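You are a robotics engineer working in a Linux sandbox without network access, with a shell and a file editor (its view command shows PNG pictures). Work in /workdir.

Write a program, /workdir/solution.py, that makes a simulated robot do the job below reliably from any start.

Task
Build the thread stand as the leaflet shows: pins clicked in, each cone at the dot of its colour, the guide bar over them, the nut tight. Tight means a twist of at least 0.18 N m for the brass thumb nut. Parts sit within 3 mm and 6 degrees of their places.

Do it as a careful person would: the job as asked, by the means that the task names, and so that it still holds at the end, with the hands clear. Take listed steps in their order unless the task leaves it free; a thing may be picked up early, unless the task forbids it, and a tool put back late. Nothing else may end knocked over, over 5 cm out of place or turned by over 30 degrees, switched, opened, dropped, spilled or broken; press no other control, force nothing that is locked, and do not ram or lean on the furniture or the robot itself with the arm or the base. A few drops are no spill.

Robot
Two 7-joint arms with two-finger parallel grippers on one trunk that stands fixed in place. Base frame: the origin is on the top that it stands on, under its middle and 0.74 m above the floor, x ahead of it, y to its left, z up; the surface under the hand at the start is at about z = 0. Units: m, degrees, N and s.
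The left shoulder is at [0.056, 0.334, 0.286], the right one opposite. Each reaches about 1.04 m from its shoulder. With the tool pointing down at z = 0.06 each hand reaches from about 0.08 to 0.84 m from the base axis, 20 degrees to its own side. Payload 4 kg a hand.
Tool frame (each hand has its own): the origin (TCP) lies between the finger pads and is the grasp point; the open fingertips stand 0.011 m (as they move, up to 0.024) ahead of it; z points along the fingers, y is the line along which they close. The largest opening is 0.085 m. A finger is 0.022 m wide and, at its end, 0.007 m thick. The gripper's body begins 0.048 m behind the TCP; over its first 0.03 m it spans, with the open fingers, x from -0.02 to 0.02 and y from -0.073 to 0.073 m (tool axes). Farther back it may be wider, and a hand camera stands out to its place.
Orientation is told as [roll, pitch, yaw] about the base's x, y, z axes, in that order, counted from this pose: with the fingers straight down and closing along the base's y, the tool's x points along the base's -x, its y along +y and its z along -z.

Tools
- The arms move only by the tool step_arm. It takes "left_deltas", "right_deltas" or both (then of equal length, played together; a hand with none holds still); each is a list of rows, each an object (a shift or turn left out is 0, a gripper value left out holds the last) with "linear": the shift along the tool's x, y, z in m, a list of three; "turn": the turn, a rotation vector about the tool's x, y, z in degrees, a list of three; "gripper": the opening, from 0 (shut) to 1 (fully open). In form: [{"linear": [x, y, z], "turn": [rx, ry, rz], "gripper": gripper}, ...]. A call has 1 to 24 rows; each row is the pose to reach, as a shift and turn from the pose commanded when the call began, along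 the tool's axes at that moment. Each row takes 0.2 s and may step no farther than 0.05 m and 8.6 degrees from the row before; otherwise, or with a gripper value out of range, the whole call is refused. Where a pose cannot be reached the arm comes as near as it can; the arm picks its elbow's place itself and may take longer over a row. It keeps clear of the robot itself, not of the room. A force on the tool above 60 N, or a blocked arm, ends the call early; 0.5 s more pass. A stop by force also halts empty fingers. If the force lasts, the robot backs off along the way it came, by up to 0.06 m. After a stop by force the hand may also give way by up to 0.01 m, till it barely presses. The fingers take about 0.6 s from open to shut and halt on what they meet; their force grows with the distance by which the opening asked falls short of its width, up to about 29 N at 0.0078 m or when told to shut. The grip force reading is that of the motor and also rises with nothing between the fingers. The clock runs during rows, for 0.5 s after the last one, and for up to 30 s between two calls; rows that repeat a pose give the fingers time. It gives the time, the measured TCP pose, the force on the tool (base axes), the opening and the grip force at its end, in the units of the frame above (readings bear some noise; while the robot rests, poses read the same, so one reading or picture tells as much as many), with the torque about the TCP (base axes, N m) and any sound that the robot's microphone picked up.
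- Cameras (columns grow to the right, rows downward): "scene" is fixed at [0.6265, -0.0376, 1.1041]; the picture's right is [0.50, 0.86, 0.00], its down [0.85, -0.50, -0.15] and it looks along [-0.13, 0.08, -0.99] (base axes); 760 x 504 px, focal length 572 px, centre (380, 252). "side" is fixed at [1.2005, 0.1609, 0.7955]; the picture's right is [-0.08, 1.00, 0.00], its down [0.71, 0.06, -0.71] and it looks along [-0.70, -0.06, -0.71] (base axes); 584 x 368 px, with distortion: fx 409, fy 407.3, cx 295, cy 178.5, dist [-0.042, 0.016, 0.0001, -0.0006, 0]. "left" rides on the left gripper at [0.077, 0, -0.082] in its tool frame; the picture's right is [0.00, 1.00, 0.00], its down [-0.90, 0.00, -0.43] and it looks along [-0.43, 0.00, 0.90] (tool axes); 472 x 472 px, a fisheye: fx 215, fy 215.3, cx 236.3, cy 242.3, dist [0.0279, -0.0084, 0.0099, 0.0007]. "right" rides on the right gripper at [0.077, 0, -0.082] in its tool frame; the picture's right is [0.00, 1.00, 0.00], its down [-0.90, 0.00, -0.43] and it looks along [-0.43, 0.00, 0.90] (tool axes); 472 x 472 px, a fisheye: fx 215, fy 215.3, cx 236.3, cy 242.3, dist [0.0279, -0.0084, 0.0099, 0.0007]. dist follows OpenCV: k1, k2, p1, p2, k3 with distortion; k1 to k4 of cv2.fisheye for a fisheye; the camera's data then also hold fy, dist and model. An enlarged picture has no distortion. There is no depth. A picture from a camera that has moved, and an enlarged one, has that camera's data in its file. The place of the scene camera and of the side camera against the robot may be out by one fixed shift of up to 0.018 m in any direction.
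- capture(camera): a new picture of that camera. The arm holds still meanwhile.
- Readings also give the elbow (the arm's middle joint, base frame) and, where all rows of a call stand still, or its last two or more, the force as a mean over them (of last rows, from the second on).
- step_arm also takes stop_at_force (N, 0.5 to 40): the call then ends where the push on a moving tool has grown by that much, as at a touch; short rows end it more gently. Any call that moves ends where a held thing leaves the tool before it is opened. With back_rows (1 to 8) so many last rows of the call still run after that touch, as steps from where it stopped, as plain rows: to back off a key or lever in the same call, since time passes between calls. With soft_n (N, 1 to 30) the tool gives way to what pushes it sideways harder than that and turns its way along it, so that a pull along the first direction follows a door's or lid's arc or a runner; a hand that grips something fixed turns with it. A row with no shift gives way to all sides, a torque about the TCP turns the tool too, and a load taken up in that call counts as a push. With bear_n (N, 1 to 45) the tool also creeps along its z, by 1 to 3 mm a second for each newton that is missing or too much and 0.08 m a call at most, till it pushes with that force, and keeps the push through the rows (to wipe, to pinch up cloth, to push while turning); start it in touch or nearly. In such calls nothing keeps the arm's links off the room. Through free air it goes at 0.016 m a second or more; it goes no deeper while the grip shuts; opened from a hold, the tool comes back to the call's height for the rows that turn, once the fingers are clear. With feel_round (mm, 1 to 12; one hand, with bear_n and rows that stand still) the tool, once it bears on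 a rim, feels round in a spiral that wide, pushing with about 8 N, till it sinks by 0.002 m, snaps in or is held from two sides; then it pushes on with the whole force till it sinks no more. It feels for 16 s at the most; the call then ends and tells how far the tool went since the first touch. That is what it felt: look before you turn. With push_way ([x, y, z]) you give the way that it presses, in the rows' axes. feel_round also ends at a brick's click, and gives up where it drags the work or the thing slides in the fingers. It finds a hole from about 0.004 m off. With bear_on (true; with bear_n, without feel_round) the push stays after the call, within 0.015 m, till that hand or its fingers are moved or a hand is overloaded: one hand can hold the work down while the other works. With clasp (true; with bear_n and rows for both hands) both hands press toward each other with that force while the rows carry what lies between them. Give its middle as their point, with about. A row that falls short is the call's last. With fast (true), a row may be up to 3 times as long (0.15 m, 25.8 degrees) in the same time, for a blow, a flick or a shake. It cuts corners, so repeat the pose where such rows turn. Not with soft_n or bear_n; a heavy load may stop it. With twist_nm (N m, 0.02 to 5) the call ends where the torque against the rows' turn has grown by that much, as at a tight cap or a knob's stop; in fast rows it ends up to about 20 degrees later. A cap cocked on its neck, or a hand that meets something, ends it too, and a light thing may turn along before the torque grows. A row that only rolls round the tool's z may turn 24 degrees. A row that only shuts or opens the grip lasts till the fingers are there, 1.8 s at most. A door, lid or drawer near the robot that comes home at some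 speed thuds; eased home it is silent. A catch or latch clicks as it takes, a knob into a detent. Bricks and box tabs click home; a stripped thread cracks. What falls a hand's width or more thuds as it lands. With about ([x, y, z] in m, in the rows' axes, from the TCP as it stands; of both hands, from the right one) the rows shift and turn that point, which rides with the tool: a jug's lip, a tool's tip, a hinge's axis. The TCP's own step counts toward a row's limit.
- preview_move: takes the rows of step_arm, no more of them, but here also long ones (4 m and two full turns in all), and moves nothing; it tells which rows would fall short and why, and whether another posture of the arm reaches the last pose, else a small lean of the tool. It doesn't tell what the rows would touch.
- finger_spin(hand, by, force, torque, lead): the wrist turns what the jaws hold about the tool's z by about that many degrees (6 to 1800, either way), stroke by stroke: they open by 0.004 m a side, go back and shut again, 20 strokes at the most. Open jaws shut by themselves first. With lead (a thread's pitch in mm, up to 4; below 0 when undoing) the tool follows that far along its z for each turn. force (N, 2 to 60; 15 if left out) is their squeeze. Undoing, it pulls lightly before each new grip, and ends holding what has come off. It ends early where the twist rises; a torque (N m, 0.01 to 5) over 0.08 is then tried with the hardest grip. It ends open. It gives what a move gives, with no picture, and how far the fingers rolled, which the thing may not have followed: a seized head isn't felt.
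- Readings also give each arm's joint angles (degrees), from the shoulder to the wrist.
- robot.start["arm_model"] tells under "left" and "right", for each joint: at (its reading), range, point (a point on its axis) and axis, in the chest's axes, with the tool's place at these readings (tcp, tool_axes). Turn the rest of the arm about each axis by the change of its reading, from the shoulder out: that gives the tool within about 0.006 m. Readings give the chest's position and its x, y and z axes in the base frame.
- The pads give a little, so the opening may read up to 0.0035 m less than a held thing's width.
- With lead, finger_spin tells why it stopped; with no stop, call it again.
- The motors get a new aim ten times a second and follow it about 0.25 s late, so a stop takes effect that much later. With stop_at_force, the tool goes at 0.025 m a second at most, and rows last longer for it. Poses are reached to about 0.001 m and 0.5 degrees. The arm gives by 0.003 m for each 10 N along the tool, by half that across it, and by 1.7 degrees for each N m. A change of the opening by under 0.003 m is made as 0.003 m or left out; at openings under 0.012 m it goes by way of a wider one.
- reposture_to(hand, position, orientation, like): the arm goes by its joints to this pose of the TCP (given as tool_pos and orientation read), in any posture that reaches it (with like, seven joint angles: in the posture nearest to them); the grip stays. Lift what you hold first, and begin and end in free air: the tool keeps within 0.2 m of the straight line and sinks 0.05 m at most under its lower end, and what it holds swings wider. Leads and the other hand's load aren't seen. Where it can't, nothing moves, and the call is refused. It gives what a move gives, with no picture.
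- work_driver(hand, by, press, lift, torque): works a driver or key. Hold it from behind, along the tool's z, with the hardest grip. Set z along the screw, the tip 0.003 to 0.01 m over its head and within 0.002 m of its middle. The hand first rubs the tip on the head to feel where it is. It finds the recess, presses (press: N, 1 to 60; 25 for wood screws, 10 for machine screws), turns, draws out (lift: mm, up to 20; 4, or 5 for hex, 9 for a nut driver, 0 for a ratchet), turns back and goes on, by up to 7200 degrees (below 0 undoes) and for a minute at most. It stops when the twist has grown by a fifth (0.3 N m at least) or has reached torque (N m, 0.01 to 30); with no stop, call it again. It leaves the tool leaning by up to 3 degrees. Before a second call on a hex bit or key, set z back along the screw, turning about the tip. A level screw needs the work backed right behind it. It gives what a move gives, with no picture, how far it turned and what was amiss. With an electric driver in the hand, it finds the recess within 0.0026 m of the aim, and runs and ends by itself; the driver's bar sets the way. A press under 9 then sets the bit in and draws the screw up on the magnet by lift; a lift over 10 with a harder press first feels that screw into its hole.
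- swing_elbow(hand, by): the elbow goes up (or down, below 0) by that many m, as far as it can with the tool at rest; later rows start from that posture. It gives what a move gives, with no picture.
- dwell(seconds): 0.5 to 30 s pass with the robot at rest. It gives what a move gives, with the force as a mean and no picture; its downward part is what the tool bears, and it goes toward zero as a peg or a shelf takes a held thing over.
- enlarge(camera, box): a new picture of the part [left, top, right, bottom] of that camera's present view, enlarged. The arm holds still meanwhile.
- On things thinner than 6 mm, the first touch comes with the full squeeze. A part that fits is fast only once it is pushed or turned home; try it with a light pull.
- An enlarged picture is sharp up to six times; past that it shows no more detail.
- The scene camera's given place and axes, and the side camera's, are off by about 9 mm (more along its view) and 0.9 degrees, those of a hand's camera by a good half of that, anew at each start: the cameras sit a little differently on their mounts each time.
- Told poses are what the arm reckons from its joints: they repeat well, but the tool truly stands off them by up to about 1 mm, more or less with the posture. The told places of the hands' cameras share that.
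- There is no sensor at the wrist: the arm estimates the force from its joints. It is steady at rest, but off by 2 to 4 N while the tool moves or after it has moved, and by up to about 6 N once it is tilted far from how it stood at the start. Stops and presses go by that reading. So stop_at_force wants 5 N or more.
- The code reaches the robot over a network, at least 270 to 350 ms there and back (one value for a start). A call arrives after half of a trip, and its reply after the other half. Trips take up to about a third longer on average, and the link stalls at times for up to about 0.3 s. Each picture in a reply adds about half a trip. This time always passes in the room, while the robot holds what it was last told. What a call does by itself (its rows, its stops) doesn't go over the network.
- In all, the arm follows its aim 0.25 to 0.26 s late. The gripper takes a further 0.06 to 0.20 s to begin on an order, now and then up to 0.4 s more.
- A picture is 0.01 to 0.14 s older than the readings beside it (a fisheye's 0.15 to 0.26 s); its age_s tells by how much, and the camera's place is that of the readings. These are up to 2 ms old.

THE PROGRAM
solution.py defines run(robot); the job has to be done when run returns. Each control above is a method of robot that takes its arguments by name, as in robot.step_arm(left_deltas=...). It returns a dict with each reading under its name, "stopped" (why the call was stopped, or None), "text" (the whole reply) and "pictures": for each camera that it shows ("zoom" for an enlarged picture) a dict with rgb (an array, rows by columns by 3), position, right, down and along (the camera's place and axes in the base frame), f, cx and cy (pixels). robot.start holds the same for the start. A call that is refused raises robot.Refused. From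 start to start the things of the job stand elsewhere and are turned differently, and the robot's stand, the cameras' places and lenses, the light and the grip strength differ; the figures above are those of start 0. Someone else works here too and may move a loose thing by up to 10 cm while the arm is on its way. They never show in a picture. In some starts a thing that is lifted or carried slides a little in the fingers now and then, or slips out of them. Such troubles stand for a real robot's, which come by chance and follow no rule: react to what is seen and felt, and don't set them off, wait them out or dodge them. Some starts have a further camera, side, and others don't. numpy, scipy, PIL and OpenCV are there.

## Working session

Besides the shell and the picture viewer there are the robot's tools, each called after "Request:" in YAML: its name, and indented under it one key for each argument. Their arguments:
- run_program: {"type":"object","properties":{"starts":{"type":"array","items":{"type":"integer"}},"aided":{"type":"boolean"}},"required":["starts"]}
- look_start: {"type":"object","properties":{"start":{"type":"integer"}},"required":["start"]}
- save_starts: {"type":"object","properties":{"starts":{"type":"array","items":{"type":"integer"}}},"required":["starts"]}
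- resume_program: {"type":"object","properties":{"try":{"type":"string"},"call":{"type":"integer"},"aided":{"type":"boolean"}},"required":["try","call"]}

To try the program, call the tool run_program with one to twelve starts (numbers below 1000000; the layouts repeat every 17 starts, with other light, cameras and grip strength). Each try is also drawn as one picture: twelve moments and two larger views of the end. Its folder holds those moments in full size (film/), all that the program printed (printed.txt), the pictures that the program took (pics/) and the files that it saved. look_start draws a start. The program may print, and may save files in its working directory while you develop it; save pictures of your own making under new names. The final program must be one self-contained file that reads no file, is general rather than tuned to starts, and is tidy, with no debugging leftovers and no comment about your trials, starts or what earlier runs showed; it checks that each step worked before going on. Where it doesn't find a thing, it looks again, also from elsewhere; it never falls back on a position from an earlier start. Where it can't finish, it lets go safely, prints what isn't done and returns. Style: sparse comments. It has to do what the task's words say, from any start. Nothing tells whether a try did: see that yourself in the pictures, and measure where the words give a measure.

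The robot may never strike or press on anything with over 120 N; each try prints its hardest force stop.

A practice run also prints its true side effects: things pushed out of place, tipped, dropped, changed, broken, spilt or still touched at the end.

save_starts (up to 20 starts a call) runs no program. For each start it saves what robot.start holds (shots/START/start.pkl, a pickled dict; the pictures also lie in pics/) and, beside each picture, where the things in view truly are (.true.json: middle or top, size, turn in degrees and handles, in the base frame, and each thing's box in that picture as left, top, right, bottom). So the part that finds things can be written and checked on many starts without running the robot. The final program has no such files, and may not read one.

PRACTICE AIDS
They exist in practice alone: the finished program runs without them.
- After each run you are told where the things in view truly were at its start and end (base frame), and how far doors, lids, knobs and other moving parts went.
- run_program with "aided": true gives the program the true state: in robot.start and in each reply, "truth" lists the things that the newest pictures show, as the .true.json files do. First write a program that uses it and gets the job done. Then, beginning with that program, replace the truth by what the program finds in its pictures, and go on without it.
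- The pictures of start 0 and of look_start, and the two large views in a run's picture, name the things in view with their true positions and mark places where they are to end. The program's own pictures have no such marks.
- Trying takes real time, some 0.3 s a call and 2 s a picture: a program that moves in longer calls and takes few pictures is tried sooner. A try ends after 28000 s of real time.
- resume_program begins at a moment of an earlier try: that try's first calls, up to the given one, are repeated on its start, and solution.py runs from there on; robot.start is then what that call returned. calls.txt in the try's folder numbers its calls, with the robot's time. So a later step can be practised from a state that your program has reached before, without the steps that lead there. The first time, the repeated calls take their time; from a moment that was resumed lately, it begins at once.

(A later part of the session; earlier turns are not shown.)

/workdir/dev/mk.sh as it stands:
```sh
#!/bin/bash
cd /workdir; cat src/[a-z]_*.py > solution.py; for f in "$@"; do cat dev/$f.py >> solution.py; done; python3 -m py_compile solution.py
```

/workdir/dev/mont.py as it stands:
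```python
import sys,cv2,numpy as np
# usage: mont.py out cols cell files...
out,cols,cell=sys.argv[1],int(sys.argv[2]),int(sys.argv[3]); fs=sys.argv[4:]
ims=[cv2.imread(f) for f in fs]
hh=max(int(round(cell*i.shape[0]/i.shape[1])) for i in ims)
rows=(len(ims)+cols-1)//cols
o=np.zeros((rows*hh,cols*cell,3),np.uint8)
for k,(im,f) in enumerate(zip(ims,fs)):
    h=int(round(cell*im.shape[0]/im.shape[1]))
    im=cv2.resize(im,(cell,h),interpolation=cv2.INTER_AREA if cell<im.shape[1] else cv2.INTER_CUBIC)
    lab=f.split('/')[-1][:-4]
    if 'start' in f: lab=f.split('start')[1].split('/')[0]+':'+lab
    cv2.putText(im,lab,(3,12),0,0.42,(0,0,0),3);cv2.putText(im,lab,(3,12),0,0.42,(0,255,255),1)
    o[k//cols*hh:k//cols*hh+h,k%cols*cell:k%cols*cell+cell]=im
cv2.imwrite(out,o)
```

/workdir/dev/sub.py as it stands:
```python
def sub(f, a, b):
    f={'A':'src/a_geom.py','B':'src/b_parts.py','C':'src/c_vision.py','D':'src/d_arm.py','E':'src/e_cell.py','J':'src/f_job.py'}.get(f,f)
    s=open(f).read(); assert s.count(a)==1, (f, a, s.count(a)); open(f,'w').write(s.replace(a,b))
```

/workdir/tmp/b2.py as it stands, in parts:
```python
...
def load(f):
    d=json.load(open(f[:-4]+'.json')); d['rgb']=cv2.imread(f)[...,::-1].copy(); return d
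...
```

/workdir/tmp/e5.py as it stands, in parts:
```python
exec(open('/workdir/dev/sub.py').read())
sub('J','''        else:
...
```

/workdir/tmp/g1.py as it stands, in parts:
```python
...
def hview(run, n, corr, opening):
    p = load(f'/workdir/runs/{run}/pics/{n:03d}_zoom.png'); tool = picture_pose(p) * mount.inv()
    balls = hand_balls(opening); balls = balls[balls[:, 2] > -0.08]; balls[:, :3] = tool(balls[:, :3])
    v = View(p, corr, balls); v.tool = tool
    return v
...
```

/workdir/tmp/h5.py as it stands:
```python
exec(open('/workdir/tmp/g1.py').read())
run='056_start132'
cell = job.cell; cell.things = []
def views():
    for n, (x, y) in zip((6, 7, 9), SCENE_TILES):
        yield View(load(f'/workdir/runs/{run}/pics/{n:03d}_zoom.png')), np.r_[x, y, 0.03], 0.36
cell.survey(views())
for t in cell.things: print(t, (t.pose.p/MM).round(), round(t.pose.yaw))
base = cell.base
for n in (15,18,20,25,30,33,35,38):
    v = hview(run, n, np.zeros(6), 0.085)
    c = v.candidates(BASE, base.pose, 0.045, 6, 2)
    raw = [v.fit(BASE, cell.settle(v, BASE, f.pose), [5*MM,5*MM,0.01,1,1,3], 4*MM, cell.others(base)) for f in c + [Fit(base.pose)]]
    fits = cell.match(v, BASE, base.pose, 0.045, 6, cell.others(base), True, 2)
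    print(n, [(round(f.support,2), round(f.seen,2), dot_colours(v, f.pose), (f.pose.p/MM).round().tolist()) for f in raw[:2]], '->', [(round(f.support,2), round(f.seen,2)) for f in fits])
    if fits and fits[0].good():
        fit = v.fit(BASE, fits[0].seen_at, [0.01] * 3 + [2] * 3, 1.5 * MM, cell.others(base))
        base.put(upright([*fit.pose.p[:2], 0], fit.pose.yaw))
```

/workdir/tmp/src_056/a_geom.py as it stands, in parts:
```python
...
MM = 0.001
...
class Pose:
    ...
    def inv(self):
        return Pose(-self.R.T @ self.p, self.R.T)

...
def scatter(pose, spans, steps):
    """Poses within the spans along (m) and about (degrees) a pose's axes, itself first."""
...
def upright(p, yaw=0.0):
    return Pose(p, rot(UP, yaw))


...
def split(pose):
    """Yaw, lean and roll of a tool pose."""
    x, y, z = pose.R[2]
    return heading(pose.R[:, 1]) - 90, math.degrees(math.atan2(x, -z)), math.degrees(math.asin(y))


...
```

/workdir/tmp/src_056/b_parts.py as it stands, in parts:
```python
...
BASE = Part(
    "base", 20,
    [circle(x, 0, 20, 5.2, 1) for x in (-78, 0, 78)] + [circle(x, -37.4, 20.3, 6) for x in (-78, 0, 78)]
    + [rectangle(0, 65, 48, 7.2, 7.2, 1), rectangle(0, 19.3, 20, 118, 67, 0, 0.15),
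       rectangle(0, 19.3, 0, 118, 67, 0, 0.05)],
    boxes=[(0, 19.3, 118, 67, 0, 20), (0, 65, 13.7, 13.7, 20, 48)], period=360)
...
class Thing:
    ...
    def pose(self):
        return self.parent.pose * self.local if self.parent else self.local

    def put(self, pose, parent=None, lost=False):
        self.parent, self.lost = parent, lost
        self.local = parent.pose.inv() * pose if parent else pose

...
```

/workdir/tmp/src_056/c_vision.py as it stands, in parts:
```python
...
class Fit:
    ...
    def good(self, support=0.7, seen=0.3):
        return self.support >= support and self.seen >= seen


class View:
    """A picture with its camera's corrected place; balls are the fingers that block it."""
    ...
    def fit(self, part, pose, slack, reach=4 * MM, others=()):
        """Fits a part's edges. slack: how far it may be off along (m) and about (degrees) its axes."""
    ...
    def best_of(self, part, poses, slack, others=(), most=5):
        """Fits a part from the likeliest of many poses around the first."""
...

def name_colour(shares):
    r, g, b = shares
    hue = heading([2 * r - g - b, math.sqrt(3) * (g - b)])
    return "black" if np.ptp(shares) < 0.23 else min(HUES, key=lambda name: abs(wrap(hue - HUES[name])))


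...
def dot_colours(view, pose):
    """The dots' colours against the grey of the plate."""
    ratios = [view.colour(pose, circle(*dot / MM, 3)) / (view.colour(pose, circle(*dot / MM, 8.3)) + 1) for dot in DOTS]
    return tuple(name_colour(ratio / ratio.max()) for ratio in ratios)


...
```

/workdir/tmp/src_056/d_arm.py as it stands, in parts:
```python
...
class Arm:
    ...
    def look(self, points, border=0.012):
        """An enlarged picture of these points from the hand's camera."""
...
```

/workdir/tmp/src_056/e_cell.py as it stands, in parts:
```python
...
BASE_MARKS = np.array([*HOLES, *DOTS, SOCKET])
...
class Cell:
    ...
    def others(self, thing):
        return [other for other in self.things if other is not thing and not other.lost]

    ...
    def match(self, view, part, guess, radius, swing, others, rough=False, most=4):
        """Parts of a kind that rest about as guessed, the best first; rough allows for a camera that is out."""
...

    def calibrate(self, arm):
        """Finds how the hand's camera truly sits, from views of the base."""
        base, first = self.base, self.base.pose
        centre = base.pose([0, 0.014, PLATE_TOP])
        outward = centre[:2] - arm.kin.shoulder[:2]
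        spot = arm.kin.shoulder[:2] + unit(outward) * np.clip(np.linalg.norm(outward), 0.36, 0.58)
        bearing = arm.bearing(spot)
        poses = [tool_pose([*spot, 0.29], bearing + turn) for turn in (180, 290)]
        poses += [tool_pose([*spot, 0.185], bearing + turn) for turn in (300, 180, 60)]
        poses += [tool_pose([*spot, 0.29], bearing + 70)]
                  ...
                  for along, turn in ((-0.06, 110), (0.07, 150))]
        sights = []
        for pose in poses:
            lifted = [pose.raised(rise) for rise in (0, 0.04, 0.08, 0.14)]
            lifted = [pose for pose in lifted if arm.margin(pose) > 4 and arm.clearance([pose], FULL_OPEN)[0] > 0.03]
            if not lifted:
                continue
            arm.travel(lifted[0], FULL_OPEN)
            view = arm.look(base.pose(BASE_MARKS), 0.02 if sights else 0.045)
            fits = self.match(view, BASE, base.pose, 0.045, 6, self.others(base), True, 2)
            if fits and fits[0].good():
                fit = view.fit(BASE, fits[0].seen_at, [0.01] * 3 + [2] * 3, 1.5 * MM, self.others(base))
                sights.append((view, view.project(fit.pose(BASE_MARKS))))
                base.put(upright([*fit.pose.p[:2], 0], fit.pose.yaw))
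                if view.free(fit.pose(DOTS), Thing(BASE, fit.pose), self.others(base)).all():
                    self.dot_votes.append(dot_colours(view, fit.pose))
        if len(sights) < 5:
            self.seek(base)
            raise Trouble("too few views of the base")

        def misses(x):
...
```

```bash
cd /workdir && grep -h " calibrated \[" runs/0[2-5]*/log.txt | sed 's/.*calibrated \[\([^]]*\)\] \[\([^]]*\)\].*/\1 \2/' | python -c "
import sys, numpy as np
a = np.array([l.split() for l in sys.stdin], float); print(len(a), a.std(0).round(2), abs(a).max(0)); print(np.sort(a[:,2]).round().astype(int).tolist())"
cat > tmp/h6.py <<'EOF'
exec(open('/workdir/tmp/g1.py').read())
run='056_start132'
base = upright([0.411,0.148,0], 45) * Pose([0, -0.0193, 0]); print(base.p/MM)
pics = sorted(glob.glob(f'/workdir/runs/{run}/pics/*_zoom.png'))
for i, p in enumerate(pics[3:23]):
    v = View(load(p))
    f = v.best_of(BASE, scatter(base, [18*MM, 18*MM, 28*MM, 0, 0, 1], [1.5*MM, 1.5*MM, 4*MM, 1, 1, 1]), [0.01]*3 + [2]*3)
    f = v.fit(BASE, f.pose, [0.01]*3 + [2]*3, 1.5*MM)
    print(p[-12:-9], round(v.picture['f']), round(v.camera.p[2], 3), round(f.support,2), (v.camera.R.T @ (f.pose.p - base.p) / MM).round(1), dot_colours(v, f.pose))
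EOF
python tmp/h6.py; cat runs/056_start132/pics/000_left.json | tr -d ' \n' | cut -c1-500; echo; cat runs/056_start132/pics/015_zoom.json | tr -d ' \n' | cut -c1-500
```

```text
124 [3.58 2.87 5.47 0.28 0.28 0.29] [ 9.84  8.13 17.29  0.95  0.8   0.84]
[-17, -15, -10, -9, -8, -8, -8, -8, -8, -8, -7, -7, -7, -7, -7, -6, -6, -6, -6, -6, -6, -5, -5, -5, -5, -5, -5, -5, -5, -5, -4, -4, -4, -4, -4, -4, -4, -4, -4, -4, -4, -4, -3, -3, -3, -3, -3, -2, -2, -2, -2, -2, -2, -2, -2, -2, -2, -1, -1, -1, -1, -1, -1, -1, 0, 0, 0, 0, 0, 0, 0, 0, 0, 1, 1, 1, 1, 1, 1, 1, 2, 2, 2, 2, 2, 2, 2, 2, 3, 3, 3, 3, 3, 3, 3, 3, 3, 3, 3, 3, 3, 4, 4, 4, 4, 4, 4, 5, 5, 5, 5, 5, 6, 6, 7, 8, 9, 9, 10, 11, 11, 12, 13, 17]
[424.65 134.35   0.  ]
015 540 0.365 0.98 [ 1.8 -1.1 20.4] ('red', 'yellow', 'blue')
018 812 0.365 0.8 [ 2.3 -0.5 20.6] ('red', 'black', 'blue')
020 557 0.259 0.8 [ 1.6 -0.6 20.4] ('red', 'black', 'black')
025 537 0.26 0.98 [ 1.6 -1.  20.3] ('red', 'yellow', 'blue')
030 499 0.26 0.92 [ 0.8 -0.8 20.1] ('red', 'black', 'blue')
033 734 0.365 0.91 [ 1.9 -0.5 19.9] ('red', 'yellow', 'blue')
035 748 0.349 0.8 [ 2.  -0.7 19.5] ('red', 'black', 'blue')
038 706 0.349 0.98 [ 1.7 -0.7 19.9] ('red', 'yellow', 'blue')
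040 509 0.489 1.0 [ 2.2 -0.5 20.6] ('red', 'black', 'blue')
048 564 0.371 0.89 [-3.5 -4.4  4.3] ('red', 'yellow', 'blue')
053 800 0.37 0.71 [-3.  -5.   2.5] ('red', 'black', 'blue')
055 596 0.266 0.71 [-2.9 -4.6  3.3] ('red', 'black', 'blue')
058 533 0.266 0.84 [-3.6 -3.9  4.6] ('red', 'yellow', 'blue')
063 522 0.267 0.98 [-3.1 -3.8  4.4] ('red', 'yellow', 'blue')
065 737 0.371 0.91 [-2.6 -3.7  3.8] ('red', 'yellow', 'blue')
068 736 0.35 0.84 [-3.5 -4.   4.3] ('red', 'yellow', 'blue')
070 735 0.35 0.75 [-3.6 -3.8  5.2] ('red', 'yellow', 'blue')
074 394 0.249 0.22 [ 11.9 -10.2  -2.1] ('black', 'black', 'black')
075 1238 0.249 0.0 [0. 0. 0.] ('black', 'black', 'black')
082 544 0.366 0.98 [ 1.8 -1.4 20.4] ('red', 'yellow', 'blue')
{"position":[0.4325,0.3702,0.3615],"right":[0.0006,1.0,-0.0001],"down":[0.9017,-0.0005,0.4324],"along":[0.4324,-0.0004,-0.9017],"f":215.0,"cx":236.3,"cy":242.3,"fy":215.3,"dist":[0.0279,-0.0084,0.0099,0.0007],"model":"fisheye","age_s":0.191}

{"position":[0.5014,0.0955,0.3649],"right":[-0.4676,-0.8839,-0.0001],"down":[-0.7975,0.4218,0.4314],"along":[-0.3812,0.2018,-0.9021],"f":539.6,"cx":218.7,"cy":408.8,"age_s":0.169}
```

```bash
cd /workdir && diff -rq tmp/src_056 src; python - <<'EOF'
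exec(open('dev/sub.py').read())
sub('E', '''            view = arm.look(base.pose(BASE_MARKS), 0.02 if sights else 0.045)
            fits = self.match(view, BASE, base.pose, 0.045, 6, self.others(base), True, 2)
            if fits and fits[0].good():
                fit = view.fit(BASE, fits[0].seen_at, [0.01] * 3 + [2] * 3, 1.5 * MM, self.others(base))
''', '''            view = arm.look(base.pose(BASE_MARKS), 0.02 if sights else 0.045)
            fit = self.sight_base(view)
            if fit:
''')
sub('E', '''    def calibrate(self, arm):
''', '''    def sight_base(self, view):
        """Fits the base freely in the view of a camera that may sit nearer or farther than told."""
        base, camera = self.base, view.camera
        for depth in np.array([0, -10, 10, -20, 20, -30, 30]) * MM:
            view.camera = camera * Pose([0, 0, depth])
            fits = self.match(view, BASE, base.pose, 0.045, 6, self.others(base), True, 2)
            if fits and fits[0].good():
                return view.fit(BASE, fits[0].seen_at, [0.01] * 3 + [2] * 3, 1.5 * MM, self.others(base))
        return None

    def calibrate(self, arm):
''')
sub('C', '''def name_colour(shares):
''', '''def name_colour(shares, faintest=0.23):
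''')
sub('C', '''np.ptp(shares) < 0.23 else''', '''np.ptp(shares) < faintest else''')
sub('C', '''name_colour(ratio / ratio.max()) for''', '''name_colour(ratio / ratio.max(), 0.12) for''')
EOF
cat > tmp/h7.py <<'EOF'
exec(open('/workdir/tmp/h5.py').read().split("for n in (15")[0])
for n in (15,18,20,25,30,33,35,38):
    v = hview(run, n, np.zeros(6), 0.085); t = time.time()
    fit = cell.sight_base(v)
    print(n, fit and (round(fit.support,2), (fit.pose.p/MM).round(), dot_colours(v, fit.pose)), round((v.told.inv()*v.camera).p[2]/MM), round(time.time()-t,1))
    if fit: base.put(upright([*fit.pose.p[:2], 0], fit.pose.yaw))
EOF
python tmp/h7.py | tail -8; dev/mk.sh debug
```

```text
15 (np.float64(0.98), array([417., 136., -19.]), ('red', 'yellow', 'blue')) 0 0.4
18 (np.float64(0.81), array([426., 130., -10.]), ('red', 'yellow', 'blue')) -10 1.0
20 (np.float64(0.81), array([426., 130., -10.]), ('red', 'yellow', 'blue')) -10 0.8
25 (np.float64(0.98), array([421., 135., -10.]), ('red', 'yellow', 'blue')) -10 0.8
30 (np.float64(0.92), array([427., 137., -10.]), ('red', 'yellow', 'blue')) -10 0.9
33 (np.float64(0.91), array([430., 141., -18.]), ('red', 'yellow', 'blue')) 0 0.5
35 (np.float64(0.8), array([423., 135., -10.]), ('red', 'black', 'blue')) -10 0.9
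38 (np.float64(0.99), array([423., 133., -10.]), ('red', 'yellow', 'blue')) -10 0.9
```

Request:
run_program:
  starts: [132]

```text
start 132: the program ran to its end; ended at 944 s after 368 calls; force stops 0; side effects: none; picture: runs/057_start132/film.png
truly, at the start (base frame, m): thread stand base middle [0.411, 0.148, 0.024], turned 45.0 degrees; cone holder middle [0.274, 0.221, 0.025], turned -65.0 degrees; red thread cone middle [0.708, 0.53, 0.053], turned -59.0 degrees; cone holder middle [0.698, 0.409, 0.025], turned 146.0 degrees; yellow thread cone middle [0.488, 0.361, 0.053], turned -73.0 degrees; cone holder middle [0.682, 0.255, 0.025], turned -42.0 degrees; blue thread cone middle [0.56, 0.281, 0.053], turned -62.0 degrees; square mast middle [0.307, -0.067, 0.127], turned 61.0 degrees; thread guide bar middle [0.133, 0.125, 0.019], turned 13.0 degrees; spool pin middle [0.236, -0.195, 0.051], turned 61.0 degrees; spool pin middle [0.259, -0.154, 0.051], turned 61.0 degrees; spool pin middle [0.282, -0.113, 0.051], turned 61.0 degrees; brass thumb nut middle [0.519, 0.08, 0.008], turned -27.0 degrees; black thread cone middle [0.612, 0.35, 0.053], turned 45.0 degrees; thread stand leaflet middle [0.355, 0.541, 0.133], turned 50.0 degrees; pin block middle [0.273, -0.13, 0.013], turned 61.0 degrees
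truly, at the end (base frame, m): thread stand base middle [0.411, 0.148, 0.024], turned 45.0 degrees; cone holder middle [0.425, 0.134, 0.045], turned -101.0 degrees; red thread cone middle [0.37, 0.079, 0.078], turned 46.0 degrees; cone holder middle [0.48, 0.189, 0.045], turned 111.0 degrees; yellow thread cone middle [0.425, 0.134, 0.078], turned 72.0 degrees; cone holder middle [0.37, 0.079, 0.045], turned -177.0 degrees; blue thread cone middle [0.48, 0.189, 0.078], turned -17.0 degrees; square mast middle [0.379, 0.179, 0.143], turned 134.0 degrees; thread guide bar middle [0.4, 0.157, 0.25], turned 44.0 degrees; spool pin middle [0.369, 0.079, 0.052], turned -115.0 degrees; spool pin middle [0.424, 0.134, 0.051], turned -175.0 degrees; spool pin middle [0.479, 0.189, 0.051], turned 66.0 degrees; brass thumb nut middle [0.38, 0.179, 0.263], turned 82.0 degrees; thread stand leaflet middle [0.355, 0.541, 0.133], turned 50.0 degrees
```

```bash
cd /workdir && L=runs/057_start132/log.txt; grep "calibrated\|errors\|twist\|nut height\|UNSEEN\|seek\|refind.*nothing" $L | cut -c1-150; echo; grep -v "^  c " $L | grep "seen_in_seat\|refind\|sight \|fetch " | awk '{for(i=1;i<=NF;i++) if($i=="sup" && $(i+1)<0.72) print}' | cut -c1-140
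for s in 129 130 134 136; do echo; echo == $s; awk '{printf "%s ", substr($4,1,1)}' runs/056_start$s/calls.txt | cut -c1-10; ls runs/056_start$s/film | tr '\n' ' '; done; python dev/mont.py tmp/m.png 3 500 runs/056_start129/film/0[3-8]*.png
```

```text
28 98s   calibrated [  0.42   2.2  -19.7 ] [ 0.24 -0.31 -0.04] [424.5  134.48  -0.06] 44.968 {('red', 'black', 'blue'), ('red', 'yellow', 'blue')}
161 360s   calibrated [ 3.15  3.04 -4.8 ] [-0.23  0.03 -0.19] [423.92 134.52   0.38] 45.143 {('red', 'black', 'blue'), ('red', 'yellow', 'blue')}
325 680s   errors [-0.3  -3.22 -0.95] -0.074
351 796s   nut height 3.476
  c 356 finger_sp l 0 {'by': 900, 'lead': 1.0, 'torque': 0.25} [0.3804, 0.179, 0.2812] [-0.1, 0.5, 150.3] F [-0.7, -1.0, 0.6] Tz 0.06 o 0.0391 0 q 14 
361 933s   twist 0.27
363 934s   nut height -0.884
365 934s   errors [-0.8  -1.03 -0.2 ] -1.477


== 129
s r r e e 
00_0s.png 01_56s.png 02_87s.png 03_127s.png 04_160s.png 05_235s.png 06_295s.png 07_411s.png 08_512s.png 09_707s.png 10_873s.png 11_1023s.png 
== 130
s r r e e 
00_0s.png 01_50s.png 02_96s.png 03_124s.png 04_157s.png 05_228s.png 06_284s.png 07_406s.png 08_510s.png 09_630s.png 10_913s.png 11_1018s.png 
== 134
s r r e e 
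00_0s.png 01_43s.png 02_84s.png 03_109s.png 04_139s.png 05_199s.png 06_250s.png 07_355s.png 08_442s.png 09_567s.png 10_875s.png 11_952s.png 
== 136
s r r e e 
00_0s.png 01_46s.png 02_75s.png 03_113s.png 04_149s.png 05_191s.png 06_240s.png 07_305s.png 08_386s.png 09_549s.png 10_685s.png 11_908s.png 
```

View /workdir/runs/056_start136/film.png

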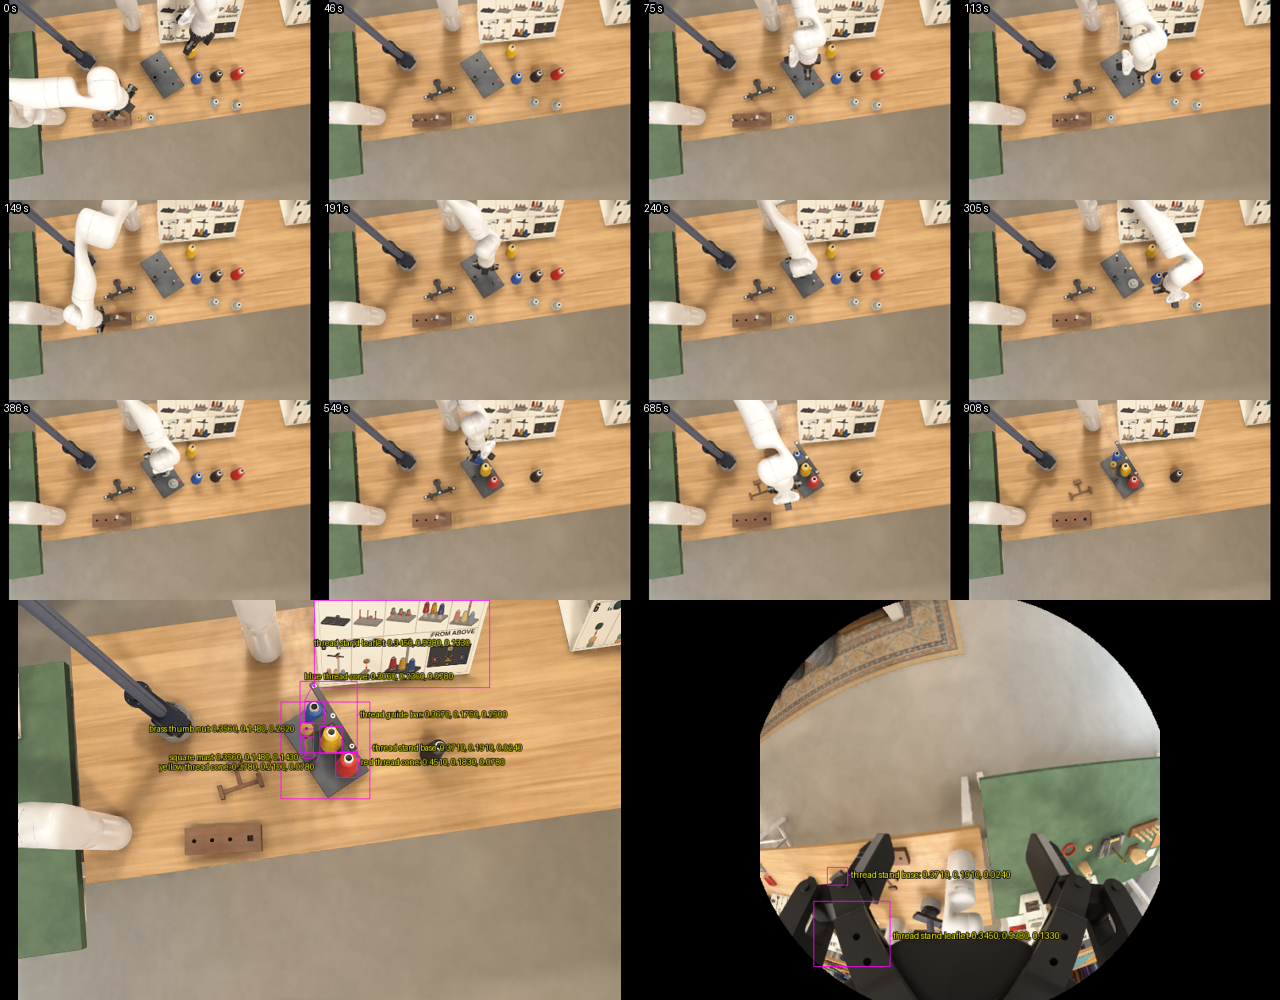

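```bash
cd /workdir && dev/mk.sh && wc -l solution.py && awk 'length>120' solution.py | wc -l && grep -n "print(\|pickle\|open(\|imwrite\|np.save\|truth\|development" solution.py; mkdir -p tmp/src_058 && cp src/*.py tmp/src_058/ && cp solution.py tmp/solution_058.py && md5sum solution.py
```

```text
2046 solution.py
0
1973:                print(f"Trouble with the {step}: {trouble}.")
2044:        print(f"Not finished: {trouble}.")
2045:        print("Not done:", ", ".join(map(str, job.steps)) or ("setting the mast upright" if job.done else "all steps"))
4e9b316920757da6f1081c3fffc4f1a0  solution.py
```

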